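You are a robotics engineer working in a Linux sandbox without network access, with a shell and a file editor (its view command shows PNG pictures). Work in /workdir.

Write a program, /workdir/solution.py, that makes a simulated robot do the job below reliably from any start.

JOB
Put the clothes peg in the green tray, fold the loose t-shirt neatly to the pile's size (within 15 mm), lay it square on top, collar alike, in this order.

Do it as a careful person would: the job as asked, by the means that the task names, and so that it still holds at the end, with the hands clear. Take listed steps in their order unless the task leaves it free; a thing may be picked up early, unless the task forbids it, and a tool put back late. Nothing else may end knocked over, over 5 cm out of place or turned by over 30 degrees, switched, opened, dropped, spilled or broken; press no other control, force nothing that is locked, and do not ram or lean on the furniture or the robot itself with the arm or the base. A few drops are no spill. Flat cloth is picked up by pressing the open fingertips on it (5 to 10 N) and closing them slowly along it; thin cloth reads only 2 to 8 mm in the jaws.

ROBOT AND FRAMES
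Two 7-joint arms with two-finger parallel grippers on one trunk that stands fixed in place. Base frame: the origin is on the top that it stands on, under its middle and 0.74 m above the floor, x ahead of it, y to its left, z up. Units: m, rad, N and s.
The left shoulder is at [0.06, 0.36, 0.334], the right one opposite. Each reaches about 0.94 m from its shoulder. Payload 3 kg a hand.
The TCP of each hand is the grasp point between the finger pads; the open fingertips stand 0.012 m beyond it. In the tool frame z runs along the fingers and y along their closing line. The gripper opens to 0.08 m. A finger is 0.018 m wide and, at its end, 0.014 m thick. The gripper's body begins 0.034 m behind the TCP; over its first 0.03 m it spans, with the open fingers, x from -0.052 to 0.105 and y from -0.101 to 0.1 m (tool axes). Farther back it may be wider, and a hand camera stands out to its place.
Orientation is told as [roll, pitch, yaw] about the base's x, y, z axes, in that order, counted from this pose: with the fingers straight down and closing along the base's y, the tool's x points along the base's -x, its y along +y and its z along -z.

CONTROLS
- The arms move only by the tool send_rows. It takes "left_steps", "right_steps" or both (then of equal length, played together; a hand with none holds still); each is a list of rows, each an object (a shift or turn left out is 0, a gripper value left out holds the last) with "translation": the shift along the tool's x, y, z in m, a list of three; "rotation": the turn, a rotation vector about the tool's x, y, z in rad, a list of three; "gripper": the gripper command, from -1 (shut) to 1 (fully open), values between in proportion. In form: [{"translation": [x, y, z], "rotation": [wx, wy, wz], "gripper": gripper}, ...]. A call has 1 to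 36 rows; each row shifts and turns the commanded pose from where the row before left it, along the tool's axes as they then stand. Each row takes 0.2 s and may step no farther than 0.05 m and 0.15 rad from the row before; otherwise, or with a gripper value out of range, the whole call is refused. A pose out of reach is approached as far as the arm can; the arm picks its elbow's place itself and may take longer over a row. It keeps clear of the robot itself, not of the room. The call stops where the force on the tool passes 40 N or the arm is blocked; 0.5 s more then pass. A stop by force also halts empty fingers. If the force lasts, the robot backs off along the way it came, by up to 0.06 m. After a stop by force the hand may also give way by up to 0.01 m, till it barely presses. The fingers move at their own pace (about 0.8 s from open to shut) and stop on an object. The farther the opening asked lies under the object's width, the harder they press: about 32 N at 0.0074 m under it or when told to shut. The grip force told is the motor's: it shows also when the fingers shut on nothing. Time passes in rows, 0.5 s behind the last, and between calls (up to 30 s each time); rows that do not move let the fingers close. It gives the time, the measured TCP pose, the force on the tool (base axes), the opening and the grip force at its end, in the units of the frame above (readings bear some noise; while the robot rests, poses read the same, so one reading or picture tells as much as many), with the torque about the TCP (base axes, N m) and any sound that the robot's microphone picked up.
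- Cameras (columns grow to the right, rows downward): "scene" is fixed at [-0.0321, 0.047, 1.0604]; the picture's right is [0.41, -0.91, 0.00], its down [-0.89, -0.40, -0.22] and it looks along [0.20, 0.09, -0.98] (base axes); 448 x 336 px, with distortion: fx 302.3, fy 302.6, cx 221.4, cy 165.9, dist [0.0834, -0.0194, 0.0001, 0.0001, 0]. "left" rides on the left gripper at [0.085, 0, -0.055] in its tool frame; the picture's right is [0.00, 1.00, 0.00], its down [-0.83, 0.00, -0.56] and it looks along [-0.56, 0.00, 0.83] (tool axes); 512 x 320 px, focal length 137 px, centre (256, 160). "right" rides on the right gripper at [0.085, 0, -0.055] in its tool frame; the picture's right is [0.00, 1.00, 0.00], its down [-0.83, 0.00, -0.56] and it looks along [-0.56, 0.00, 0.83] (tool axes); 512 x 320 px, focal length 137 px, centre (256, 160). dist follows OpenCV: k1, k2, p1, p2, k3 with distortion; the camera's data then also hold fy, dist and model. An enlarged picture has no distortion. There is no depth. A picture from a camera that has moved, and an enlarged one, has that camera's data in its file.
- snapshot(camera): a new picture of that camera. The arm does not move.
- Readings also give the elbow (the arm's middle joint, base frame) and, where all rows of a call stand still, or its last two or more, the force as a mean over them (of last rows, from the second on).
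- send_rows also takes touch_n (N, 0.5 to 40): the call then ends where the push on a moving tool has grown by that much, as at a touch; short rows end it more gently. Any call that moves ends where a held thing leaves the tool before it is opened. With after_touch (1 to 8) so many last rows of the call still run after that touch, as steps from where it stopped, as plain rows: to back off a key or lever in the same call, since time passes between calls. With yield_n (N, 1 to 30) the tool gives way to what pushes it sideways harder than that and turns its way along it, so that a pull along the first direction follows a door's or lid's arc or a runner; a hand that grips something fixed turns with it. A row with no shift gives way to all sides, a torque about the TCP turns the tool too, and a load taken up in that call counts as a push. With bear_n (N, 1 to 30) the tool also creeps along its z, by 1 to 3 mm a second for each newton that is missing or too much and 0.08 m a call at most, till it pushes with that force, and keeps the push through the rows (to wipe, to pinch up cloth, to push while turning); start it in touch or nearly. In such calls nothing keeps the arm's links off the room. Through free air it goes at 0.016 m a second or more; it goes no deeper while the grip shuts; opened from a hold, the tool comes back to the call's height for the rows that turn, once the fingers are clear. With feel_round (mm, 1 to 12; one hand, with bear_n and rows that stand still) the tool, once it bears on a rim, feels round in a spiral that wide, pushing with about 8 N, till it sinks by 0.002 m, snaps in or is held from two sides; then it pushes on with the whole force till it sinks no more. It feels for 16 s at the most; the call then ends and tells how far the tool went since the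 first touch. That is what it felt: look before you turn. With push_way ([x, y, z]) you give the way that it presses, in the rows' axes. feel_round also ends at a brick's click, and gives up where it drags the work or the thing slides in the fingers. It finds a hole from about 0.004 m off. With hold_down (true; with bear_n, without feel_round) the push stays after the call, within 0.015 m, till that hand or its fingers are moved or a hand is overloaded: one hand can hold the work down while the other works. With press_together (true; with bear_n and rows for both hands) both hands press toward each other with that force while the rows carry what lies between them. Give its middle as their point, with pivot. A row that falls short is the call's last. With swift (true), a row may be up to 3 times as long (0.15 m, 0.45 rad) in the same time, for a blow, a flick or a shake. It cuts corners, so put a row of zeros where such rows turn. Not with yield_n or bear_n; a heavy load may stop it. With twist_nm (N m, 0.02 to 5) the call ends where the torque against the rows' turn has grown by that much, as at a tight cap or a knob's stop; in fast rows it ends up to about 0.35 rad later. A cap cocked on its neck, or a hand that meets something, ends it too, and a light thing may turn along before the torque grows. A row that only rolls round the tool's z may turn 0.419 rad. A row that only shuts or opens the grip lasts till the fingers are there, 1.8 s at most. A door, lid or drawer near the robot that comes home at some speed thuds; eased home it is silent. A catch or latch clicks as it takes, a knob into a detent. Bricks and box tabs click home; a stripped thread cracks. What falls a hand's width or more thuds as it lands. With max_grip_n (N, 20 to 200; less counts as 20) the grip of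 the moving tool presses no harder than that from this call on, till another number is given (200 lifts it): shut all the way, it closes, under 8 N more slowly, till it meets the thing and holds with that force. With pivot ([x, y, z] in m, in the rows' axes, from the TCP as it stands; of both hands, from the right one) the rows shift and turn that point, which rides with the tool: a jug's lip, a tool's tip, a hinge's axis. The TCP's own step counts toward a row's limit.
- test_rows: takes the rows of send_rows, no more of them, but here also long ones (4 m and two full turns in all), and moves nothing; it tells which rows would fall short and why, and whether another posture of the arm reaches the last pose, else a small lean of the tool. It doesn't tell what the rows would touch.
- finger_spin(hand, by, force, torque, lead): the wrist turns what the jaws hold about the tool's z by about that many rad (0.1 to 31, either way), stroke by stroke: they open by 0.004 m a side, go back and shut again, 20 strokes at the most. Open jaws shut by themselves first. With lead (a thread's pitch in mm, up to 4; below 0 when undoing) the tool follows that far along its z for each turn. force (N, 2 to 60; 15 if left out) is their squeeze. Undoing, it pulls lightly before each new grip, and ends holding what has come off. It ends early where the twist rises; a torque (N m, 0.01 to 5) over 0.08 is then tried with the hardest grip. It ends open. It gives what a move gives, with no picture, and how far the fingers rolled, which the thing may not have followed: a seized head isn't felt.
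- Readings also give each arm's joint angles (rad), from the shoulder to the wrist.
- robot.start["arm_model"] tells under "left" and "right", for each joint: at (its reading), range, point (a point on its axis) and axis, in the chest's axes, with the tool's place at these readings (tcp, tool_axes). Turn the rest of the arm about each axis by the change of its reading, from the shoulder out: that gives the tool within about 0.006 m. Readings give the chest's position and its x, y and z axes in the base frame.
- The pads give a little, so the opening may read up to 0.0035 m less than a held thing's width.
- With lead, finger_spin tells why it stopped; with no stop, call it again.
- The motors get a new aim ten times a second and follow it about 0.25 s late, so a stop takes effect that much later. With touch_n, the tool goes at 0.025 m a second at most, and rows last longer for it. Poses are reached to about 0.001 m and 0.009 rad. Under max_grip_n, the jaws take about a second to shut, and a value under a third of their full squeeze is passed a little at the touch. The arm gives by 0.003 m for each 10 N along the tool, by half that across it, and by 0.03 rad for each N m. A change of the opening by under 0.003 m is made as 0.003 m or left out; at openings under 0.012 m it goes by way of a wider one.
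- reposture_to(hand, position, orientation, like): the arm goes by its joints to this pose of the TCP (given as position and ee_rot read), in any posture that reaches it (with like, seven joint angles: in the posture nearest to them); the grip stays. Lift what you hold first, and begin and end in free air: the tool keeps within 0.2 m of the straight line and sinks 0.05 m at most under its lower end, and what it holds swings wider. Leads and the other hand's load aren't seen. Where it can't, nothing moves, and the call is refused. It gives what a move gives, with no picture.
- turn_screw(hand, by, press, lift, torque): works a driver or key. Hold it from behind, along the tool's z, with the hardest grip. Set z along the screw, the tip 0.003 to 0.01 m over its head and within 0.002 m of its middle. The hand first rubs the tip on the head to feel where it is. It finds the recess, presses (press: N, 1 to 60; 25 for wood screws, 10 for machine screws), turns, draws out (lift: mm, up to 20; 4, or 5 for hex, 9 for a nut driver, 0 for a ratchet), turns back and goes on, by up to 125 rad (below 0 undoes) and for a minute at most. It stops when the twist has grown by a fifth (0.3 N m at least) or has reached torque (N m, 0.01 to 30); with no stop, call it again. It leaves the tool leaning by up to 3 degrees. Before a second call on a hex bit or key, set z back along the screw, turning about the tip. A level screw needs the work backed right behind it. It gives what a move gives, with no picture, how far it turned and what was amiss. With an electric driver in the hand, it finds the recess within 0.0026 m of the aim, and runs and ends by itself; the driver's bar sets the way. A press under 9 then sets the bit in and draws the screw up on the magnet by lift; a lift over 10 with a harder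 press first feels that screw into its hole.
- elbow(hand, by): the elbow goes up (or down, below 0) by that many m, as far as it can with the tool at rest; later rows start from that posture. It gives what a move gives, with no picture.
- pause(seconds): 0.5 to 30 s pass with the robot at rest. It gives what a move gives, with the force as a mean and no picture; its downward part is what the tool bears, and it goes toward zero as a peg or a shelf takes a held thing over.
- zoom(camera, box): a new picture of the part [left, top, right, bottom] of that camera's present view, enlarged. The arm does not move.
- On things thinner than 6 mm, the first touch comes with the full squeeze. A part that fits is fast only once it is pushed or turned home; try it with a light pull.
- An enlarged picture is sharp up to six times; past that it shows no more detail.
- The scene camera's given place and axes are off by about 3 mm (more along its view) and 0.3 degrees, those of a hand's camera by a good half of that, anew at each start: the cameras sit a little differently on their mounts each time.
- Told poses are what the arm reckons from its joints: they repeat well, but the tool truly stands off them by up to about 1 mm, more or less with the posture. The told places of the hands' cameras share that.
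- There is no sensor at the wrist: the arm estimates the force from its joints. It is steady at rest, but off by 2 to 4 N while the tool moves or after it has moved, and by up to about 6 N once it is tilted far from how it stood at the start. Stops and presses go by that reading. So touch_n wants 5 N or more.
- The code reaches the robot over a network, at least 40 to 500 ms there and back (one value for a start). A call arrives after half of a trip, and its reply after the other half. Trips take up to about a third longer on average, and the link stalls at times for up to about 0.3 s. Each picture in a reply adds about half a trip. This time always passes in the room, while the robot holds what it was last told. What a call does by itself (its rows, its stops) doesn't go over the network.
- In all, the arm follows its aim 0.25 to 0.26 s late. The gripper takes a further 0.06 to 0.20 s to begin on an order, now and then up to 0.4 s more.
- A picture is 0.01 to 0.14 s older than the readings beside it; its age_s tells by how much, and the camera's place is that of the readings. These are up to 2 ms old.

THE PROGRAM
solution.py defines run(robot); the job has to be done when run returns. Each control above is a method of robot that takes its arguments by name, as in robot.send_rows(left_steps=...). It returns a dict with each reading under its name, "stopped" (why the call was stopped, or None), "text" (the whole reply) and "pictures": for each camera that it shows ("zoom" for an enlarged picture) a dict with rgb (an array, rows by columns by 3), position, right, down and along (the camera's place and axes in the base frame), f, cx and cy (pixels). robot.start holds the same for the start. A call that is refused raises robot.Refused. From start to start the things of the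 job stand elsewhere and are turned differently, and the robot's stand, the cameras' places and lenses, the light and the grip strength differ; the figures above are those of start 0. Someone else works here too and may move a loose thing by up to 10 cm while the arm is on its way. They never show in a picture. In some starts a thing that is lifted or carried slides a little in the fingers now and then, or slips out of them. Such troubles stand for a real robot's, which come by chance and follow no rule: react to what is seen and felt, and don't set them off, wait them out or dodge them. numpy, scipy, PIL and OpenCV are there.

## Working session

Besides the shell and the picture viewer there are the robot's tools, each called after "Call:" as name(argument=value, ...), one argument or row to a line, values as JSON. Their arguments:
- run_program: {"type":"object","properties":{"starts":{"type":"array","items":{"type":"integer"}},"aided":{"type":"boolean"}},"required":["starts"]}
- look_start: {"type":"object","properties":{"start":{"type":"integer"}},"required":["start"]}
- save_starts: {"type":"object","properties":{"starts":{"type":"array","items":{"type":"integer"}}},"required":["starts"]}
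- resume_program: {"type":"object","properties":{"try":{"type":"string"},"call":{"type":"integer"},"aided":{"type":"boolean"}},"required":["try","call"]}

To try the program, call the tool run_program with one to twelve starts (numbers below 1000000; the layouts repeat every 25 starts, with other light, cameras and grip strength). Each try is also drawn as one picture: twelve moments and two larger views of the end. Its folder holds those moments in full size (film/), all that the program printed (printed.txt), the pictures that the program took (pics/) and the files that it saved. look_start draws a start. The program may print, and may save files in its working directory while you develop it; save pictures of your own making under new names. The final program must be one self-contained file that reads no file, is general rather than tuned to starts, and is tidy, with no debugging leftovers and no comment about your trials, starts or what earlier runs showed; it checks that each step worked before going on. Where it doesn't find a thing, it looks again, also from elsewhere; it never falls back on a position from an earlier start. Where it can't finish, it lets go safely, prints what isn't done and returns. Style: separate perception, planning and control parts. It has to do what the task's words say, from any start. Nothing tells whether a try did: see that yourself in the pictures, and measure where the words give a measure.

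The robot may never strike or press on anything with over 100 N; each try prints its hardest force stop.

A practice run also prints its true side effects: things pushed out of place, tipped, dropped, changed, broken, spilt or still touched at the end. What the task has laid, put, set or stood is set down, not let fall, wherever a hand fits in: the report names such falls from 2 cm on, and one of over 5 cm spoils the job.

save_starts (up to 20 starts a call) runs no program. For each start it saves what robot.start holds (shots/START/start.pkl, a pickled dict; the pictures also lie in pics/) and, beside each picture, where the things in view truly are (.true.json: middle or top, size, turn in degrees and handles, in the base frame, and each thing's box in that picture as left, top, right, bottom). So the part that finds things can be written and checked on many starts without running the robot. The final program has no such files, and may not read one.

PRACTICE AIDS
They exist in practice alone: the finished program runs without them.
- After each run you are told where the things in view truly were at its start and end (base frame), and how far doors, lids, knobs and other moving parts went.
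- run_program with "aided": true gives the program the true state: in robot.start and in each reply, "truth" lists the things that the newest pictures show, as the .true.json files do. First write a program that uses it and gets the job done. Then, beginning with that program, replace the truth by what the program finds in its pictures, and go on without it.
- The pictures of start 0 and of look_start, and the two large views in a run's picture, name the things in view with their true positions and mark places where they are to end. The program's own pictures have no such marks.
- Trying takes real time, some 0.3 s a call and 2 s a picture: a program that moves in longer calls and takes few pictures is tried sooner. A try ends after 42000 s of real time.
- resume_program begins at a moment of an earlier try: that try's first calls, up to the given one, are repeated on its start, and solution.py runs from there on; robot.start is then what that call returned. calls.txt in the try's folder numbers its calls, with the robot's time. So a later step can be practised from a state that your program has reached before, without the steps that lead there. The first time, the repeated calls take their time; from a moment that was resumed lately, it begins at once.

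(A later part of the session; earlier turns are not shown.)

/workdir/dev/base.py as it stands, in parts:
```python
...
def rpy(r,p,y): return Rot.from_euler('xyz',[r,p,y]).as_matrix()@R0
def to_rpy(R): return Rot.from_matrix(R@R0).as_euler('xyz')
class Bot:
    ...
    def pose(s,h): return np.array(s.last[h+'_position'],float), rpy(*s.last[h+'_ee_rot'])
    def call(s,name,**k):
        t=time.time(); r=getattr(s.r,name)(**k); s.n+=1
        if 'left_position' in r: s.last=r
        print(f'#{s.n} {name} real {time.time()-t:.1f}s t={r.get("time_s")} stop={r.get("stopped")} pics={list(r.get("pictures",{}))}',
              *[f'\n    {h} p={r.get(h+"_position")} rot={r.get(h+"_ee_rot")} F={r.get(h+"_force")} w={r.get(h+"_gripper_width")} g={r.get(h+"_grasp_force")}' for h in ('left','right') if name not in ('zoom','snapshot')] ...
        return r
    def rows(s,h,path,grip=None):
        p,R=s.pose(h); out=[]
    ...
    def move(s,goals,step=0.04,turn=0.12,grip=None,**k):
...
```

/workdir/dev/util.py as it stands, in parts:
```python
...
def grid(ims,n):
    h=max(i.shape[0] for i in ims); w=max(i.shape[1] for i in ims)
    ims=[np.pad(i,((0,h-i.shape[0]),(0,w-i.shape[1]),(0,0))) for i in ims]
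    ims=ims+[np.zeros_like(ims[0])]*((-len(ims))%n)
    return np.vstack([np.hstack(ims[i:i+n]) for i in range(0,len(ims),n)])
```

Call:
run_program(
  starts=[5,1,4,21],
  aided=true,
)

```text
start 5: the program ran to its end; ended at 18 s after 11 calls; force stops 0; side effects: stall tee is still touched; picture: runs/005_start5/film.png
truly, at the start (base frame, m): clothes peg middle [0.226, -0.018, 0.007], turned -17.0 degrees; green tray top [0.161, 0.589, 0.004], turned -179.0 degrees; orange t-shirt middle [0.403, 0.226, 0.022], its own corners (two of the hem, then the upper outer ends) [[0.438, 0.27, 0.003], [0.402, 0.219, 0.002], [0.346, 0.267, 0.001], [0.494, 0.143, 0.002]], the middle of its top edge [0.378, 0.174, 0.002], 22% lying open; folded orange t-shirt middle [0.473, 0.506, 0.031], turned 91.0 degrees; folded orange t-shirt middle [0.462, 0.514, 0.01], turned 88.0 degrees; green tray middle [0.161, 0.589, 0.014], turned 91.0 degrees
truly, at the end (base frame, m): clothes peg middle [0.226, -0.018, 0.007], turned -17.0 degrees; green tray top [0.161, 0.589, 0.004], turned -179.0 degrees; orange t-shirt middle [0.371, 0.073, 0.423], its own corners (two of the hem, then the upper outer ends) [[0.414, 0.01, 0.359], [0.348, 0.063, 0.201], [0.326, 0.057, 0.228], [0.372, 0.063, 0.716]], the middle of its top edge [0.414, 0.005, 0.459], 12% lying open
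wall 1798971250.3157418
#1 send_rows real 3.2s t=4.4 stop=None pics=[] 
    left p=[0.4966, 0.1612, 0.1496] rot=[0.0, 0.004, -1.021] F=[0.2, 0.3, 0.6] w=0.0355 g=0.0 
    right p=[0.3811, -0.3588, 0.3999] rot=[-0.005, -1.0, 1.503] F=[1.1, -0.4, -0.5] w=0.035 g=0.0
#2 send_rows real 9.1s t=6.0 stop=None pics=[] 
    left p=[0.4963, 0.1612, 0.0227] rot=[-0.002, 0.004, -1.023] F=[-1.2, -0.2, 1.7] w=0.0355 g=0.0 
    right p=[0.3811, -0.359, 0.4] rot=[-0.005, -1.0, 1.501] F=[1.2, -0.7, -0.3] w=0.035 g=0.1
#3 send_rows real 58.5s t=10.0 stop=None pics=[] 
    left p=[0.4971, 0.1606, 0.0178] rot=[-0.003, 0.0, -1.021] F=[-0.3, -1.6, 7.3] w=0.0015 g=24.0 
    right p=[0.381, -0.3589, 0.4] rot=[-0.005, -1.0, 1.503] F=[1.2, -0.7, -0.4] w=0.035 g=0.2
time_s: 10.0
left_position: [0.4971, 0.1606, 0.0178]
left_ee_rot: [-0.003, 0.0, -1.021]
left_force: [-0.3, -1.6, 7.3]
left_mean force: [-0.87, -1.04, 5.22]
left_wrist_torque: [-0.25, 0.23, 0.16]
left_gripper_width: 0.0015
left_grasp_force: 24.0
left_joint angles: [0.079, 0.504, 0.271, 2.396, -0.464,
   cloth [[0.439, 0.271, 0.003], [0.402, 0.219, 0.002], [0.346, 0.267, 0.001], [0.502, 0.151, 0.001]] neck [0.378, 0.174, 0.002] open 0.22 top 0.063
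#4 send_rows real 33.6s t=12.6 stop=None pics=[] 
    left p=[0.4963, 0.1608, 0.2482] rot=[0.0, 0.0, -1.021] F=[-0.1, 0.7, 1.0] w=0.0015 g=23.9 
    right p=[0.3811, -0.3589, 0.4] rot=[-0.005, -1.0, 1.501] F=[1.2, -0.6, -0.3] w=0.035 g=0.0
   cloth [[0.441, 0.272, 0.002], [0.403, 0.219, 0.001], [0.346, 0.267, 0.001], [0.498, 0.15, 0.231]] neck [0.409, 0.17, 0.002] open 0.21 top 0.24
#5 snapshot real 5.0s t=None stop=None pics=['right']
#6 snapshot real 6.6s t=None stop=None pics=['left']
#7 send_rows real 35.5s t=16.5 stop=None pics=[] 
    left p=[0.3604, 0.0799, 0.7203] rot=[0.002, -0.899, -0.751] F=[-0.8, 1.8, -0.3] w=0.0015 g=24.2 
    right p=[0.3811, -0.3589, 0.3999] rot=[-0.005, -1.0, 1.501] F=[1.5, -0.7, -0.5] w=0.035 g=0.1
   cloth [[0.398, -0.018, 0.364], [0.349, 0.042, 0.201], [0.324, 0.041, 0.23], [0.371, 0.063, 0.717]] neck [0.401, -0.016, 0.464] open 0.12 top 0.725
#8 snapshot real 1.5s t=None stop=None pics=['right']
   cloth [[0.408, -0.009, 0.363], [0.343, 0.038, 0.203], [0.319, 0.031, 0.231], [0.371, 0.063, 0.717]] neck [0.411, -0.008, 0.462] open 0.12 top 0.724
#9 snapshot real 1.5s t=None stop=None pics=['left']
#10 snapshot real 1.7s t=None stop=None pics=['scene']
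#11 zoom real 2.2s t=None stop=None pics=['zoom']
wall 1798971408.7836623

start 1: the program ran to its end; ended at 21 s after 11 calls; force stops 1, the hardest at 40 N; side effects: stall tee is still touched; picture: runs/005_start1/film.png
truly, at the start (base frame, m): clothes peg middle [0.279, 0.037, 0.007], turned 170.0 degrees; green tray top [0.538, -0.342, 0.004], turned 49.0 degrees; orange t-shirt middle [0.323, -0.285, 0.022], its own corners (two of the hem, then the upper outer ends) [[0.347, -0.335, 0.003], [0.318, -0.281, 0.002], [0.385, -0.252, 0.001], [0.208, -0.329, 0.002]], the middle of its top edge [0.288, -0.239, 0.002], 22% lying open; folded orange t-shirt middle [0.447, -0.589, 0.031], turned -27.0 degrees; folded orange t-shirt middle [0.457, -0.58, 0.01], turned -30.0 degrees; green tray middle [0.538, -0.342, 0.014], turned -41.0 degrees; price sign middle [0.798, -0.291, 0.067], turned -45.0 degrees
truly, at the end (base frame, m): clothes peg middle [0.279, 0.037, 0.007], turned 170.0 degrees; green tray top [0.538, -0.342, 0.004], turned 49.0 degrees; orange t-shirt middle [0.402, -0.073, 0.469], its own corners (two of the hem, then the upper outer ends) [[0.462, -0.052, 0.641], [0.481, -0.009, 0.564], [0.426, -0.02, 0.294], [0.467, -0.072, 0.341]], the middle of its top edge [0.388, -0.095, 0.296], 11% lying open
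after the stop); the commanded pose is now the measured one pics=[] 
    left p=[0.474, 0.1883, 0.3386] rot=[-0.216, -0.551, -0.763] F=[1.0, -0.5, 0.0] w=0.0348 g=0.1 
    right p=[0.3723, -0.4448, 0.2274] rot=[-0.004, -0.002, -0.888] F=[1.3, -0.7, -1.0] w=0.035 g=0.1
#2 send_rows real 5.5s t=5.7 stop=None pics=[] 
    left p=[0.4741, 0.1879, 0.3386] rot=[-0.22, -0.55, -0.759] F=[0.7, 0.4, 0.2] w=0.0348 g=0.0 
    right p=[0.3374, -0.3816, 0.0219] rot=[-0.004, -0.003, -0.881] F=[1.7, 0.3, 0.1] w=0.035 g=0.0
#3 send_rows real 128.4s t=13.9 stop=None pics=[] 
    left p=[0.474, 0.1881, 0.3385] rot=[-0.22, -0.55, -0.759] F=[0.6, 0.3, 0.3] w=0.0348 g=0.1 
    right p=[0.3383, -0.3808, 0.0166] rot=[0.0, -0.002, -0.887] F=[1.7, -0.6, 6.9] w=0.006 g=4.0
time_s: 13.9
left_position: [0.474, 0.1881, 0.3385]
left_ee_rot: [-0.22, -0.55, -0.759]
left_force: [0.6, 0.3, 0.3]
left_mean force: [0.62, 0.34, 0.25]
left_wrist_torque: [-0.27, -0.07, -0.29]
left_gripper_width: 0.0348
left_grasp_force: 0.1
left_joint angles: [0.562, -0.475, -0.253, 2.655, 0.564, 0
   cloth [[0.344, -0.339, 0.001], [0.318, -0.281, 0.002], [0.385, -0.252, 0.001], [0.208, -0.328, 0.002]] neck [0.289, -0.239, 0.002] open 0.22 top 0.066
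#4 send_rows real 20.9s t=15.8 stop=None pics=[] 
    left p=[0.474, 0.1881, 0.3384] rot=[-0.22, -0.55, -0.759] F=[0.2, 0.2, 0.7] w=0.0348 g=0.0 
    right p=[0.3377, -0.3817, 0.2481] rot=[-0.007, 0.002, -0.885] F=[3.3, -1.3, -0.4] w=0.0035 g=32.7
   cloth [[0.324, -0.406, 0.156], [0.38, -0.446, 0.075], [0.385, -0.252, 0.001], [0.208, -0.331, 0.001]] neck [0.29, -0.241, 0.003] open 0.23 top 0.253
#5 snapshot real 1.8s t=None stop=None pics=['left']
#6 snapshot real 2.3s t=None stop=None pics=['right']
#7 send_rows real 42.5s t=20.0 stop=None pics=[] 
    left p=[0.4741, 0.188, 0.3386] rot=[-0.22, -0.55, -0.759] F=[0.4, 0.2, 0.6] w=0.0348 g=0.1 
    right p=[0.3995, -0.08, 0.7201] rot=[-0.007, -0.904, 0.691] F=[0.9, -2.5, 0.9] w=0.0035 g=33.0
   cloth [[0.46, -0.039, 0.644], [0.47, 0.017, 0.57], [0.418, 0.006, 0.299], [0.47, -0.053, 0.344]] neck [0.387, -0.081, 0.296] open 0.11 top 0.733
#8 snapshot real 3.2s t=None stop=None pics=['left']
   cloth [[0.461, -0.05, 0.64], [0.479, -0.008, 0.563], [0.423, -0.006, 0.297], [0.466, -0.066, 0.341]] neck [0.386, -0.085, 0.296] open 0.11 top 0.733
#9 snapshot real 4.1s t=None stop=None pics=['right']
#10 snapshot real 3.3s t=None stop=None pics=['scene']
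#11 zoom real 3.7s t=None stop=None pics=['zoom']
wall 1798971466.7546818

start 4: the program ran to its end; ended at 10 s after 11 calls; force stops 0; side effects: none; picture: runs/005_start4/film.png
truly, at the start (base frame, m): clothes peg middle [0.284, -0.054, 0.007], turned -136.0 degrees; green tray top [0.638, -0.353, 0.004], turned 19.0 degrees; orange t-shirt middle [0.289, -0.348, 0.022], its own corners (two of the hem, then the upper outer ends) [[0.312, -0.398, 0.003], [0.283, -0.344, 0.002], [0.351, -0.315, 0.001], [0.174, -0.391, 0.002]], the middle of its top edge [0.254, -0.302, 0.002], 22% lying open; folded orange t-shirt middle [0.495, -0.619, 0.031], turned -49.0 degrees; green tray middle [0.638, -0.353, 0.014], turned -71.0 degrees; folded orange t-shirt middle [0.51, -0.621, 0.01], turned -51.0 degrees; price sign middle [0.833, -0.326, 0.067], turned -45.0 degrees
truly, at the end (base frame, m): clothes peg middle [0.284, -0.054, 0.007], turned -136.0 degrees; green tray top [0.638, -0.353, 0.004], turned 19.0 degrees; orange t-shirt middle [0.289, -0.348, 0.022], its own corners (two of the hem, then the upper outer ends) [[0.312, -0.398, 0.003], [0.283, -0.344, 0.002], [0.351, -0.315, 0.001], [0.174, -0.391, 0.002]], the middle of its top edge [0.254, -0.302, 0.002], 22% lying open
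2216
#1 send_rows real 2.8s t=2.9 stop=None pics=[] 
    left p=[0.4494, 0.1991, 0.3579] rot=[-0.229, -0.658, -0.846] F=[0.3, 0.6, -0.6] w=0.0354 g=0.0 
    right p=[0.3003, -0.3193, 0.2129] rot=[-0.002, -0.002, 1.169] F=[0.2, -1.2, -0.4] w=0.0355 g=0.0
#2 send_rows real 0.7s t=3.8 stop=None pics=[] 
    left p=[0.4504, 0.1994, 0.3579] rot=[-0.229, -0.653, -0.843] F=[-1.1, 1.3, 0.6] w=0.0354 g=0.1 
    right p=[0.3003, -0.3194, 0.2128] rot=[-0.002, -0.003, 1.168] F=[0.2, -1.2, -0.3] w=0.0355 g=0.0
#3 send_rows real 0.7s t=4.6 stop=None pics=[] 
    left p=[0.4504, 0.1995, 0.3578] rot=[-0.229, -0.653, -0.843] F=[-1.3, 1.3, 0.6] w=0.0354 g=0.1 
    right p=[0.3007, -0.3201, 0.2117] rot=[-0.002, -0.002, 1.168] F=[0.6, -0.6, 0.4] w=0.0355 g=0.1
time_s: 4.6
left_position: [0.4504, 0.1995, 0.3578]
left_ee_rot: [-0.229, -0.653, -0.843]
left_force: [-1.3, 1.3, 0.6]
left_wrist_torque: [-0.25, -0.06, -0.08]
left_gripper_width: 0.0354
left_grasp_force: 0.1
left_joint angles: [0.592, -0.614, -0.323, 2.723, 0.592, 0.656, -1.047]
left_elbow: [-0.024
   cloth [[0.312, -0.398, 0.003], [0.283, -0.344, 0.002], [0.351, -0.315, 0.001], [0.174, -0.391, 0.002]] neck [0.254, -0.302, 0.002] open 0.22 top 0.065
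#4 send_rows real 0.7s t=5.4 stop=None pics=[] 
    left p=[0.4504, 0.1995, 0.3579] rot=[-0.229, -0.653, -0.843] F=[-1.3, 1.3, 0.5] w=0.0354 g=0.1 
    right p=[0.3007, -0.32, 0.2117] rot=[-0.002, -0.002, 1.168] F=[0.6, -0.5, 0.4] w=0.0355 g=0.1
   cloth [[0.312, -0.398, 0.003], [0.283, -0.344, 0.002], [0.351, -0.315, 0.001], [0.174, -0.391, 0.002]] neck [0.254, -0.302, 0.002] open 0.22 top 0.065
#5 snapshot real 1.2s t=None stop=None pics=['left']
#6 snapshot real 0.7s t=None stop=None pics=['right']
#7 send_rows real 3.2s t=9.4 stop=None pics=[] 
    left p=[0.4504, 0.1995, 0.3579] rot=[-0.229, -0.653, -0.843] F=[-1.1, 1.5, 0.5] w=0.0354 g=0.0 
    right p=[0.4019, -0.08, 0.7201] rot=[0.0, -0.89, 0.682] F=[-1.0, 1.1, -0.4] w=0.0355 g=0.0
   cloth [[0.312, -0.398, 0.003], [0.283, -0.344, 0.002], [0.351, -0.315, 0.001], [0.174, -0.391, 0.002]] neck [0.254, -0.302, 0.002] open 0.22 top 0.065
#8 snapshot real 0.5s t=None stop=None pics=['left']
   cloth [[0.312, -0.398, 0.003], [0.283, -0.344, 0.002], [0.351, -0.315, 0.001], [0.174, -0.391, 0.002]] neck [0.254, -0.302, 0.002] open 0.22 top 0.065
#9 snapshot real 0.7s t=None stop=None pics=['right']
#10 snapshot real 0.6s t=None stop=None pics=['scene']
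#11 zoom real 0.7s t=None stop=None pics=['zoom']
wall 1798971262.9921432

start 21: the program ran to its end; ended at 18 s after 11 calls; force stops 1, the hardest at 42 N; side effects: stall tee is still touched; picture: runs/005_start21/film.png
truly, at the start (base frame, m): clothes peg middle [0.188, -0.034, 0.007], turned 89.0 degrees; green tray top [0.656, -0.362, 0.004], turned 31.0 degrees; orange t-shirt middle [0.36, -0.34, 0.022], its own corners (two of the hem, then the upper outer ends) [[0.337, -0.391, 0.003], [0.359, -0.333, 0.002], [0.426, -0.365, 0.001], [0.251, -0.283, 0.002]], the middle of its top edge [0.372, -0.284, 0.002], 22% lying open; folded orange t-shirt middle [0.475, -0.605, 0.031], turned -59.0 degrees; folded orange t-shirt middle [0.488, -0.608, 0.01], turned -61.0 degrees; green tray middle [0.656, -0.362, 0.014], turned -59.0 degrees; price sign middle [0.833, -0.326, 0.067], turned -45.0 degrees
truly, at the end (base frame, m): clothes peg middle [0.188, -0.034, 0.007], turned 89.0 degrees; green tray top [0.656, -0.362, 0.004], turned 31.0 degrees; orange t-shirt middle [0.396, -0.088, 0.509], its own corners (two of the hem, then the upper outer ends) [[0.416, -0.097, 0.361], [0.426, -0.046, 0.54], [0.445, -0.094, 0.544], [0.375, -0.145, 0.288]], the middle of its top edge [0.392, -0.052, 0.424], 13% lying open
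mmanded pose is now the measured one pics=[] 
    left p=[0.4288, 0.2181, 0.3616] rot=[-0.201, -0.707, -0.956] F=[-1.2, -1.9, 0.2] w=0.0355 g=0.1 
    right p=[0.3741, -0.4708, 0.189] rot=[-0.004, -0.002, -1.129] F=[0.0, 0.5, 0.7] w=0.035 g=0.0
#2 send_rows real 3.4s t=4.4 stop=None pics=[] 
    left p=[0.4287, 0.2183, 0.3615] rot=[-0.206, -0.705, -0.953] F=[-2.0, -1.4, 0.6] w=0.0355 g=0.1 
    right p=[0.3712, -0.436, 0.0503] rot=[-0.005, -0.003, -1.122] F=[1.3, -0.6, 0.8] w=0.035 g=0.0
#3 send_rows real 82.3s t=10.6 stop=None pics=[] 
    left p=[0.4286, 0.2183, 0.3615] rot=[-0.206, -0.705, -0.953] F=[-2.0, -1.4, 0.5] w=0.0355 g=0.1 
    right p=[0.3716, -0.4364, 0.0168] rot=[-0.002, 0.0, -1.124] F=[-0.2, -1.8, 6.0] w=0.0027 g=41.2
time_s: 10.6
left_position: [0.4286, 0.2183, 0.3615]
left_ee_rot: [-0.206, -0.705, -0.953]
left_force: [-2.0, -1.4, 0.5]
left_mean force: [-2.15, -1.49, 0.67]
left_wrist_torque: [0.03, -0.29, 0.12]
left_gripper_width: 0.0355
left_grasp_force: 0.1
left_joint angles: [0.637, -0.738, -0.438, 2.782, 0.5
   cloth [[0.336, -0.392, 0.002], [0.359, -0.333, 0.002], [0.425, -0.366, 0.001], [0.251, -0.283, 0.001]] neck [0.372, -0.284, 0.002] open 0.22 top 0.065
#4 send_rows real 34.0s t=12.7 stop=None pics=[] 
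    left p=[0.4286, 0.2184, 0.3614] rot=[-0.206, -0.705, -0.953] F=[-1.0, -0.3, 1.7] w=0.0355 g=0.0 
    right p=[0.3704, -0.4356, 0.2483] rot=[-0.005, 0.0, -1.126] F=[0.3, 0.0, 0.8] w=0.0027 g=40.7
   cloth [[0.318, -0.421, 0.002], [0.398, -0.439, 0.081], [0.381, -0.471, 0.072], [0.264, -0.28, 0.003]] neck [0.409, -0.369, 0.003] open 0.21 top 0.249
#5 snapshot real 1.7s t=None stop=None pics=['left']
#6 snapshot real 3.9s t=None stop=None pics=['right']
#7 send_rows real 38.4s t=17.0 stop=None pics=[] 
    left p=[0.4286, 0.2183, 0.3614] rot=[-0.206, -0.705, -0.953] F=[-2.0, -0.3, 1.3] w=0.0355 g=0.0 
    right p=[0.399, -0.0786, 0.7196] rot=[-0.005, -0.906, 0.698] F=[-0.5, -2.3, 1.1] w=0.0023 g=41.2
   cloth [[0.42, -0.072, 0.362], [0.43, -0.037, 0.543], [0.445, -0.085, 0.543], [0.377, -0.107, 0.285]] neck [0.4, -0.026, 0.428] open 0.12 top 0.716
#8 snapshot real 1.9s t=None stop=None pics=['left']
   cloth [[0.422, -0.069, 0.362], [0.429, -0.039, 0.543], [0.444, -0.086, 0.543], [0.383, -0.106, 0.284]] neck [0.398, -0.029, 0.428] open 0.12 top 0.716
#9 snapshot real 2.7s t=None stop=None pics=['right']
#10 snapshot real 2.2s t=None stop=None pics=['scene']
#11 zoom real 2.1s t=None stop=None pics=['zoom']
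wall 1798971425.5163796
```

```bash
cd /workdir; for s in 5 1 4 21; do echo == $s; grep -E "wall|stop=[^N]" runs/005_start$s/printed.txt | cut -c1-400; ls runs/005_start$s/pics | grep png | tr '\n' ' '; done; python3 -c "
import sys; sys.path.insert(0,'dev')
from util import *
import glob
ims=[cv2.imread(f) for s in (5,1,21) for f in sorted(glob.glob(f'runs/005_start{s}/pics/*.png'))[3:]]
cv2.imwrite('dev/a.png',grid(ims,3))"
```

```text
== 5
wall 1798971250.3157418
wall 1798971408.7836623
000_left.png 000_right.png 000_scene.png 007_right.png 008_left.png 010_right.png 011_left.png 012_scene.png 013_zoom.png == 1
wall 1798971249.1179152
#1 send_rows real 1.9s t=2.6 stop=stopped in row 10 (left hand): the force on the tool passed its limit at 40 N (the readings are from after the stop); the commanded pose is now the measured one pics=[] 
wall 1798971466.7546818
000_left.png 000_right.png 000_scene.png 007_left.png 008_right.png 011_left.png 012_right.png 013_scene.png 014_zoom.png == 4
wall 1798971250.5452216
wall 1798971262.9921432
000_left.png 000_right.png 000_scene.png 006_left.png 007_right.png 009_left.png 010_right.png 011_scene.png 012_zoom.png == 21
wall 1798971250.5565534
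#1 send_rows real 2.4s t=3.0 stop=stopped in row 12 (left hand): the force on the tool passed its limit at 42 N (the readings are from after the stop); the commanded pose is now the measured one pics=[] 
wall 1798971425.5163796
000_left.png 000_right.png 000_scene.png 006_left.png 007_right.png 010_left.png 011_right.png 012_scene.png 013_zoom.png 
```

View /workdir/dev/a.png

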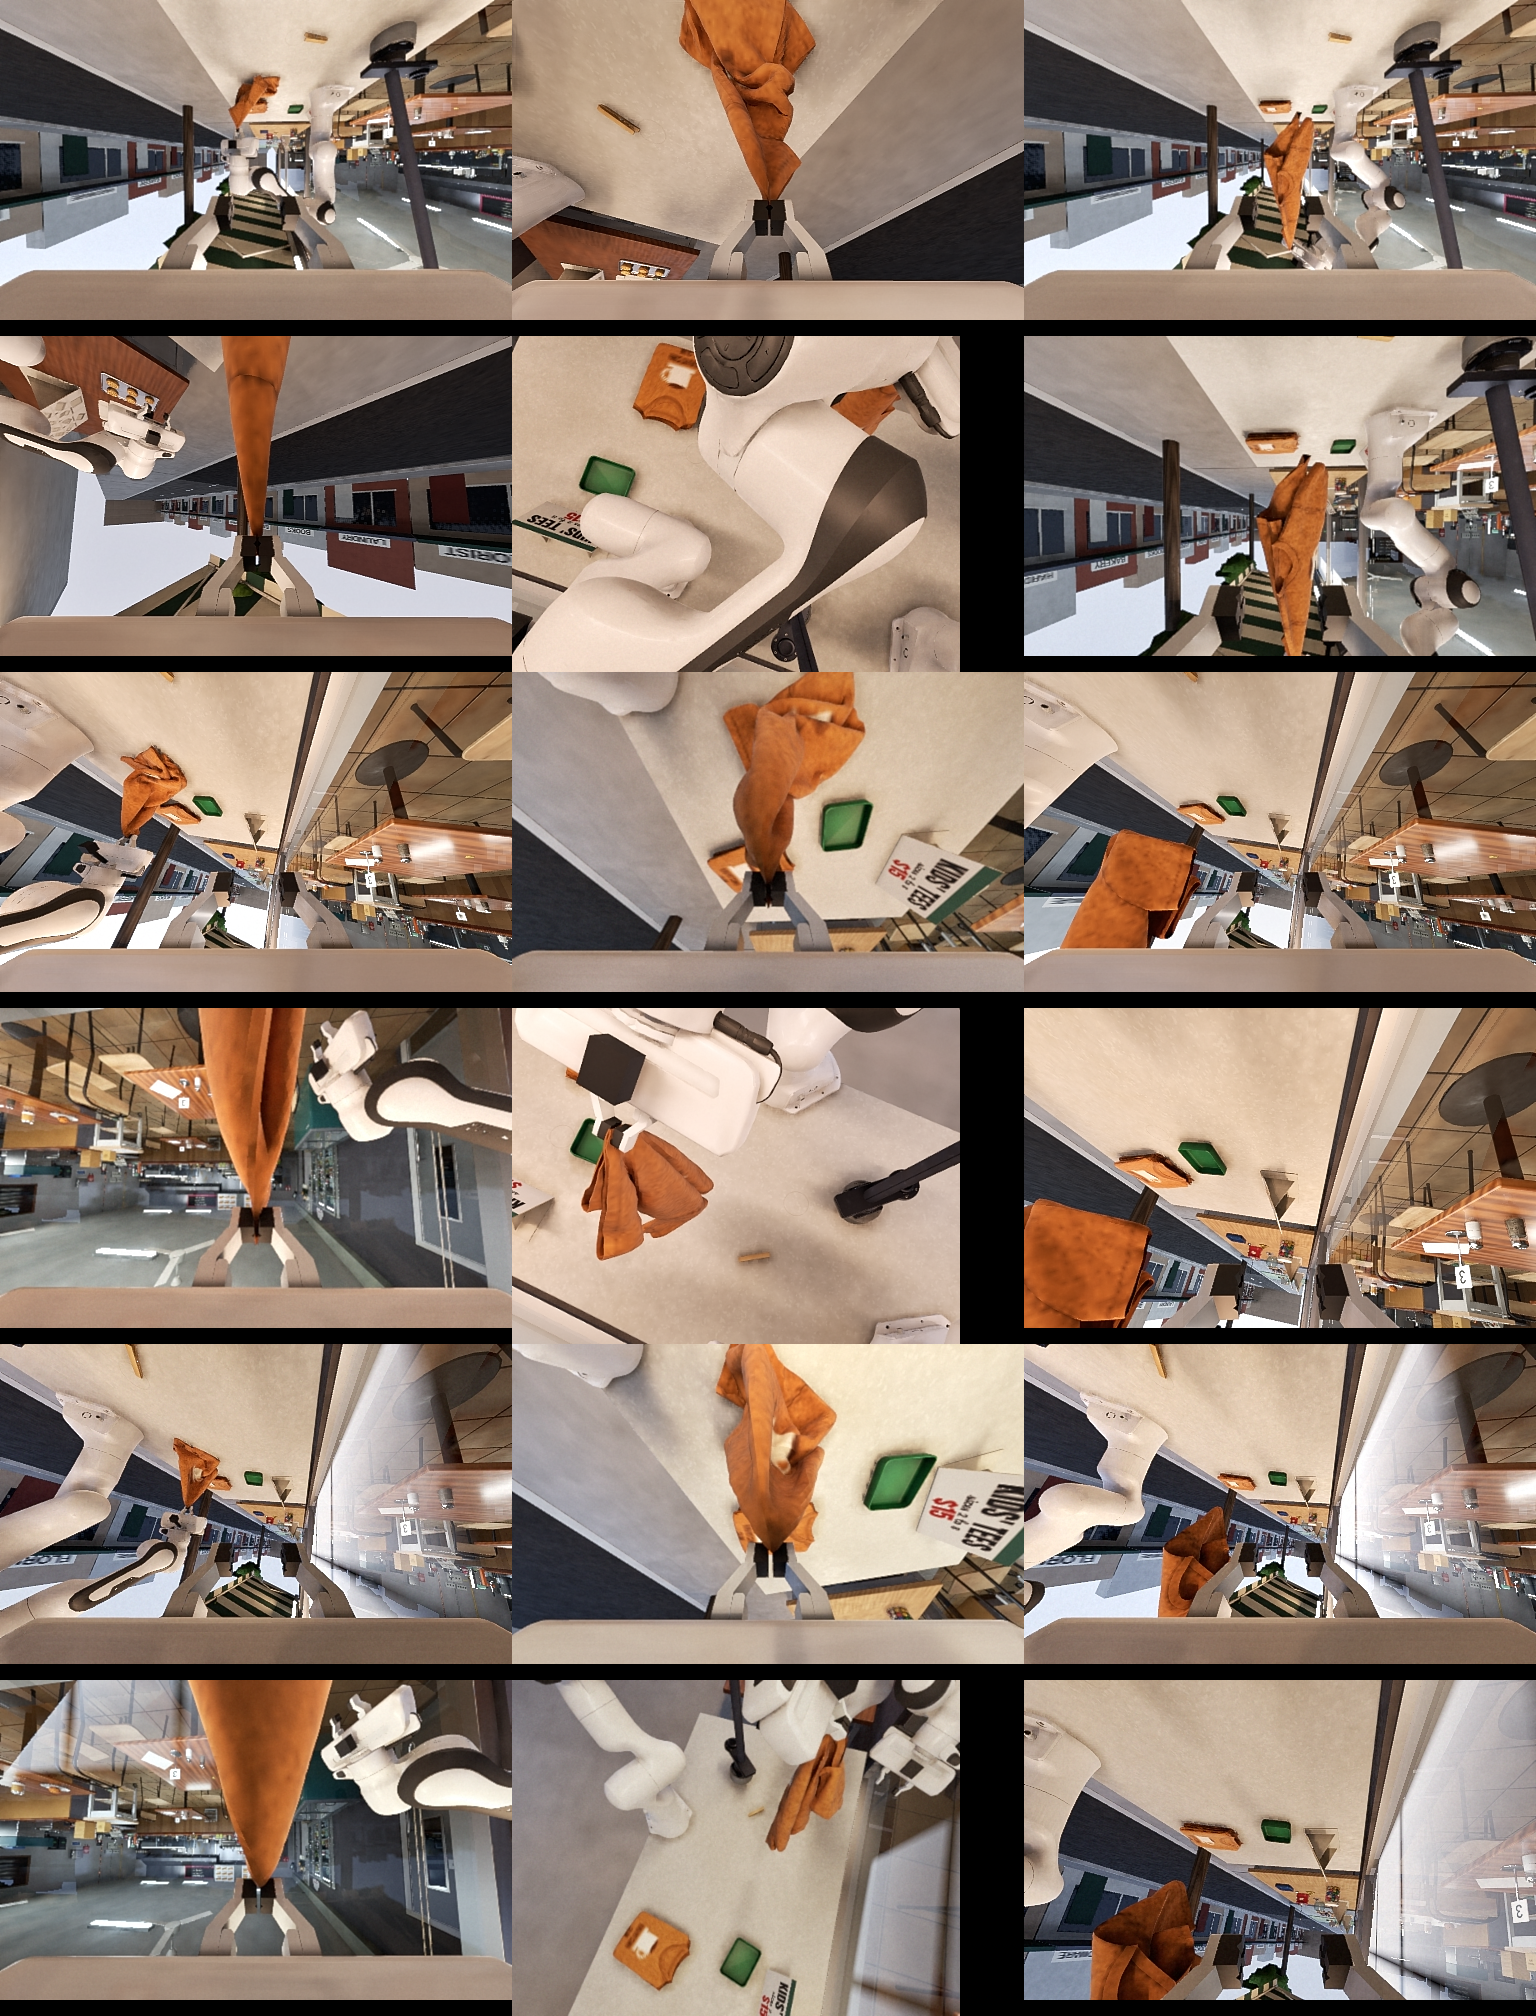

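```bash
cd /workdir; python3 - <<'E'
s=open('dev/base.py').read()
s=s.replace("        return r\n    def rows","""        extra=[l for l in r['text'].split('\\n') if not l.startswith(('left_','right_','time_s','chest','left joints','right joints','taken'))]
        if extra: print('    TEXT',' | '.join(extra)[:600],flush=True)
        if 'left_position' in r: print('    J',r['left_joint angles'],r['right_joint angles'])
        return r
    def rows""")
open('dev/base.py','w').write(s)
E
cat dev/base.py > solution.py; cat >> solution.py <<'E'
def run(robot):
    b=Bot(robot)
    b.move({'right':([0.40,-0.30,0.30],rpy(0,0,1.2)),'left':([0.45,0.40,0.35],None)})
    b.move({'right':([0.12,-0.10,0.0+0.16],rpy(0,-0.3,1.9))}) if False else None
    b.move({'right':([0.30,-0.12,0.16],rpy(0,-0.5,2.4))})
    b.call('snapshot',camera='right')
    b.call('zoom',camera='right',box=[176,40,432,200])
    b.move({'right':([0.40,-0.30,0.30],rpy(0,0,1.2))})
    b.move({'left':([0.35,0.20,0.30],rpy(0,0,-1.0))})
    b.move({'left':([0.28,0.05,0.16],rpy(0,-0.5,-2.4))})
    b.call('snapshot',camera='left')
    b.call('zoom',camera='left',box=[80,40,336,200])
    b.move({'left':([0.35,0.05,0.25],rpy(0,0,-1.57))})
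    def test(h,q,Q):
        p,R=b.pose(h)
        rows=b.rows(h,[(np.array([q[0],q[1],0.2]),Q),(np.array(q),Q)])
        r=robot.test_rows(**{h+'_steps':rows}); print('TEST',h,q,to_rpy(Q).round(2),r['text'][:500].replace('\n',' | '),[k for k in r if k not in('text','truth')])
    for x in (0.09,0.12,0.15,0.18,0.21):
        for yaw in (0,-1.57,-3.14):
            test('left',[x,0,0.015],rpy(0,0,yaw))
    for r_ in (0.16,0.2,0.24,0.28):
        test('left',[0.06+r_*0.7,0.36-r_*0.7,0.015],rpy(0,0,-0.8))
    for r_ in (0.7,0.76,0.82):
        test('left',[0.06+r_*0.9,0.36-r_*0.43,0.015],rpy(0,0,-0.8))
    b.move({'right':([0.40,-0.25,0.2],rpy(0,0,1.57))})
    for y in (-0.03,-0.07,-0.11,-0.15):
        for yaw in (0,-1.57):
            test('left',[0.4,y,0.2],rpy(0,0,yaw))
E
```

```text
(no output)
```

Call:
run_program(
  starts=[5],
)

```text
start 5: the program ran to its end; ended at 24 s after 41 calls; force stops 0; side effects: none; picture: runs/006_start5/film.png
truly, at the start (base frame, m): clothes peg middle [0.226, -0.018, 0.007], turned -17.0 degrees; green tray top [0.161, 0.589, 0.004], turned -179.0 degrees; orange t-shirt middle [0.403, 0.226, 0.022], its own corners (two of the hem, then the upper outer ends) [[0.438, 0.27, 0.003], [0.402, 0.219, 0.002], [0.346, 0.267, 0.001], [0.494, 0.143, 0.002]], the middle of its top edge [0.378, 0.174, 0.002], 22% lying open; folded orange t-shirt middle [0.473, 0.506, 0.031], turned 91.0 degrees; folded orange t-shirt middle [0.462, 0.514, 0.01], turned 88.0 degrees; green tray middle [0.161, 0.589, 0.014], turned 91.0 degrees
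truly, at the end (base frame, m): clothes peg middle [0.226, -0.018, 0.007], turned -17.0 degrees; orange t-shirt middle [0.403, 0.226, 0.022], its own corners (two of the hem, then the upper outer ends) [[0.438, 0.27, 0.003], [0.402, 0.219, 0.002], [0.346, 0.267, 0.001], [0.494, 0.143, 0.002]], the middle of its top edge [0.378, 0.174, 0.002], 22% lying open
t by 0.043 m and 0.14 rad; no clear posture reaches the last pose from here; it does with the tool turned by [0.192, 0.175, 0.0] rad about the base axes) ['stopped', 'left hand would fall short', 'pictures']
TEST left [0.22799999999999998, 0.192, 0.015] [ 0.   0.  -0.8] left hand would fall short: row 1, 2 (row 1: joint 2, 4 at its end (1 is at the shoulder); short by 0.005 m and 0.017 rad; another posture of the arm reaches the last pose) ['stopped', 'left hand would fall short', 'pictures']
TEST left [0.256, 0.16399999999999998, 0.015] [ 0.   0.  -0.8] every row is in reach ['stopped', 'every row is in reach', 'pictures']
TEST left [0.69, 0.059, 0.015] [ 0.   0.  -0.8] every row is in reach ['stopped', 'every row is in reach', 'pictures']
TEST left [0.744, 0.03320000000000001, 0.015] [ 0.   0.  -0.8] every row is in reach ['stopped', 'every row is in reach', 'pictures']
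TEST left [0.798, 0.007400000000000018, 0.015] [ 0.   0.  -0.8] left hand would fall short: row 1, 2 (row 1: the arm is stretched; short by 0.016 m and 0.035 rad; no clear posture reaches the last pose from here; it does with the tool turned by [-0.384, -0.367, 0.0] rad about the base axes) ['stopped', 'left hand would fall short', 'pictures']
#11 send_rows real 1.0s t=22.8 stop=None pics=[] 
    left p=[0.3499, 0.0507, 0.2504] rot=[0.003, -0.004, -1.564] F=[0.0, 1.4, 0.5] w=0.08 g=0.0 
    right p=[0.4001, -0.2496, 0.2008] rot=[-0.002, 0.0, 1.569] F=[-0.8, -0.2, 0.4] w=0.08 g=0.0
    J [0.382, -0.284, 0.438, 2.583, 0.164, 0.817, -0.871] [-1.621, 1.047, 1.855, 2.735, -1.103, 1.199, -0.468]
TEST left [0.4, -0.03, 0.2] [0. 0. 0.] every row is in reach ['stopped', 'every row is in reach', 'pictures']
TEST left [0.4, -0.03, 0.2] [ 0.    0.   -1.57] every row is in reach ['stopped', 'every row is in reach', 'pictures']
TEST left [0.4, -0.07, 0.2] [0. 0. 0.] every row is in reach ['stopped', 'every row is in reach', 'pictures']
TEST left [0.4, -0.07, 0.2] [ 0.    0.   -1.57] every row is in reach ['stopped', 'every row is in reach', 'pictures']
TEST left [0.4, -0.11, 0.2] [0. 0. 0.] every row is in reach ['stopped', 'every row is in reach', 'pictures']
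TEST left [0.4, -0.11, 0.2] [ 0.    0.   -1.57] every row is in reach ['stopped', 'every row is in reach', 'pictures']
TEST left [0.4, -0.15, 0.2] [0. 0. 0.] every row is in reach ['stopped', 'every row is in reach', 'pictures']
TEST left [0.4, -0.15, 0.2] [ 0.    0.   -1.57] every row is in reach ['stopped', 'every row is in reach', 'pictures']
```

```bash
cd /workdir; grep -vE "TEST left \[0.4," runs/006_start5/printed.txt | cut -c1-330 | sed "s/\['stopped.*//"; python3 -c "
import sys; sys.path.insert(0,'dev')
from util import *
import glob
fs=sorted(glob.glob(f'runs/006_start5/pics/*.png'))[3:]; print(fs)
ims=[cv2.imread(f) for f in fs]
cv2.imwrite('dev/a.png',grid(ims,2))"
```

```text
#1 send_rows real 2.3s t=2.8 stop=None pics=[] 
    left p=[0.4504, 0.4004, 0.3497] rot=[0.002, 0.0, -0.003] F=[0.3, 1.3, 0.6] w=0.08 g=0.1 
    right p=[0.4, -0.2996, 0.2995] rot=[0.0, -0.001, 1.204] F=[-1.2, 1.3, 0.8] w=0.08 g=0.0
    J [-0.421, -0.515, 0.288, 2.515, 0.154, 1.127, -0.237] [-1.822, 1.147, 2.15, 2.658, -0.878, 1.436, -0.288]
#2 send_rows real 2.4s t=5.8 stop=None pics=[] 
    left p=[0.4499, 0.4009, 0.3496] rot=[0.002, 0.0, -0.003] F=[0.5, 1.2, 0.5] w=0.08 g=0.2 
    right p=[0.3004, -0.1194, 0.1604] rot=[0.003, -0.501, 2.395] F=[0.1, -1.3, -1.7] w=0.08 g=0.0
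    J [-0.421, -0.517, 0.286, 2.519, 0.154, 1.126, -0.239] [-1.286, 1.36, 1.539, 2.759, -1.07, 1.094, -1.086]
#3 snapshot real 1.0s t=None stop=None pics=['right']
#4 zoom real 0.5s t=None stop=None pics=['zoom']
    TEXT 2.00 times; it has an f, cx and cy of its own
#5 send_rows real 2.3s t=9.2 stop=None pics=[] 
    left p=[0.4501, 0.4004, 0.3496] rot=[0.002, 0.0, -0.003] F=[0.7, 0.9, 0.4] w=0.08 g=0.1 
    right p=[0.3996, -0.3011, 0.3004] rot=[0.0, 0.003, 1.196] F=[-0.9, -0.5, -0.3] w=0.08 g=0.0
    J [-0.421, -0.517, 0.288, 2.517, 0.154, 1.126, -0.239] [-1.838, 1.129, 2.159, 2.658, -0.864, 1.428, -0.293]
#6 send_rows real 1.8s t=11.6 stop=None pics=[] 
    left p=[0.3496, 0.1997, 0.2996] rot=[0.002, 0.002, -1.002] F=[0.5, 0.7, 1.5] w=0.08 g=0.1 
    right p=[0.3997, -0.3008, 0.3] rot=[-0.002, 0.004, 1.199] F=[-1.0, -0.4, -0.1] w=0.08 g=0.0
    J [0.089, -0.714, 0.41, 2.763, 0.298, 1.068, -0.744] [-1.838, 1.127, 2.159, 2.658, -0.866, 1.428, -0.295]
#7 send_rows real 2.7s t=14.9 stop=None pics=[] 
    left p=[0.2803, 0.0498, 0.1602] rot=[0.0, -0.504, -2.403] F=[1.5, -0.7, 1.8] w=0.08 g=0.0 
    right p=[0.3997, -0.3007, 0.3] rot=[-0.002, 0.004, 1.199] F=[-0.8, -0.4, -0.2] w=0.08 g=0.1
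    J [0.646, -0.122, 0.175, 2.726, 0.843, 0.737, -2.281] [-1.838, 1.127, 2.159, 2.66, -0.866, 1.428, -0.295]
#8 snapshot real 0.7s t=None stop=None pics=['left']
#9 zoom real 0.5s t=None stop=None pics=['zoom']
    TEXT 2.00 times; it has an f, cx and cy of its own
#10 send_rows real 2.0s t=17.8 stop=None pics=[] 
    left p=[0.3499, 0.0507, 0.2504] rot=[0.003, -0.004, -1.562] F=[-0.2, 1.2, 0.7] w=0.08 g=0.0 
    right p=[0.3997, -0.3008, 0.3] rot=[-0.002, 0.004, 1.199] F=[-0.8, -0.5, -0.1] w=0.08 g=0.1
    J [0.382, -0.284, 0.44, 2.583, 0.162, 0.819, -0.867] [-1.838, 1.127, 2.159, 2.658, -0.866, 1.428, -0.295]
TEST left [0.09, 0, 0.015] [0. 0. 0.] left hand would fall short: row 1, 2 (row 1: the arm would meet the robot's body; short by 0.008 m and 0.052 rad; no clear posture reaches the last pose from here; it does with the tool turned by [0.0, 0.524, 0.0] rad about the base axes) 
TEST left [0.09, 0, 0.015] [ 0.    0.   -1.57] left hand would fall short: row 1, 2 (row 1: the arm would meet the robot's body; short by 0.008 m and 0.0 rad; no clear posture reaches the last pose from here) 
TEST left [0.09, 0, 0.015] [ 0.    0.   -3.14] every row is in reach 
TEST left [0.12, 0, 0.015] [0. 0. 0.] left hand would fall short: row 2 (row 2: the arm would meet the robot's body; short by 0.053 m and 0.0 rad; no clear posture reaches the last pose from here; it does with the tool turned by [0.0, 0.262, 0.0] rad about the base axes) 
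TEST left [0.12, 0, 0.015] [ 0.    0.   -1.57] left hand would fall short: row 2 (row 2: the arm would meet the robot's body; short by 0.049 m and 0.0 rad; no clear posture reaches the last pose from here; it does with the tool turned by [0.0, 0.262, 0.0] rad about the base axes) 
TEST left [0.12, 0, 0.015] [ 0.    0.   -3.14] every row is in reach 
TEST left [0.15, 0, 0.015] [0. 0. 0.] every row is in reach 
TEST left [0.15, 0, 0.015] [ 0.    0.   -1.57] every row is in reach 
TEST left [0.15, 0, 0.015] [ 0.    0.   -3.14] every row is in reach 
TEST left [0.18, 0, 0.015] [0. 0. 0.] every row is in reach 
TEST left [0.18, 0, 0.015] [ 0.    0.   -1.57] every row is in reach 
TEST left [0.18, 0, 0.015] [ 0.    0.   -3.14] every row is in reach 
TEST left [0.21, 0, 0.015] [0. 0. 0.] every row is in reach 
TEST left [0.21, 0, 0.015] [ 0.    0.   -1.57] every row is in reach 
TEST left [0.21, 0, 0.015] [ 0.    0.   -3.14] every row is in reach 
TEST left [0.172, 0.248, 0.015] [ 0.   0.  -0.8] left hand would fall short: row 1, 2 (row 1: joint 2, 4 at its end (1 is at the shoulder); short by 0.08 m and 0.209 rad; no clear posture reaches the last pose from here) 
TEST left [0.19999999999999998, 0.22, 0.015] [ 0.   0.  -0.8] left hand would fall short: row 1, 2 (row 1: joint 2, 4 at its end (1 is at the shoulder); short by 0.043 m and 0.14 rad; no clear posture reaches the last pose from here; it does with the tool turned by [0.192, 0.175, 0.0] rad about the base axes) 
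TEST left [0.22799999999999998, 0.192, 0.015] [ 0.   0.  -0.8] left hand would fall short: row 1, 2 (row 1: joint 2, 4 at its end (1 is at the shoulder); short by 0.005 m and 0.017 rad; another posture of the arm reaches the last pose) 
TEST left [0.256, 0.16399999999999998, 0.015] [ 0.   0.  -0.8] every row is in reach 
TEST left [0.69, 0.059, 0.015] [ 0.   0.  -0.8] every row is in reach 
TEST left [0.744, 0.03320000000000001, 0.015] [ 0.   0.  -0.8] every row is in reach 
TEST left [0.798, 0.007400000000000018, 0.015] [ 0.   0.  -0.8] left hand would fall short: row 1, 2 (row 1: the arm is stretched; short by 0.016 m and 0.035 rad; no clear posture reaches the last pose from here; it does with the tool turned by [-0.384, -0.367, 0.0] rad about the base axes) 
#11 send_rows real 1.0s t=22.8 stop=None pics=[] 
    left p=[0.3499, 0.0507, 0.2504] rot=[0.003, -0.004, -1.564] F=[0.0, 1.4, 0.5] w=0.08 g=0.0 
    right p=[0.4001, -0.2496, 0.2008] rot=[-0.002, 0.0, 1.569] F=[-0.8, -0.2, 0.4] w=0.08 g=0.0
    J [0.382, -0.284, 0.438, 2.583, 0.164, 0.817, -0.871] [-1.621, 1.047, 1.855, 2.735, -1.103, 1.199, -0.468]
['runs/006_start5/pics/004_right.png', 'runs/006_start5/pics/005_zoom.png', 'runs/006_start5/pics/010_left.png', 'runs/006_start5/pics/011_zoom.png']
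```

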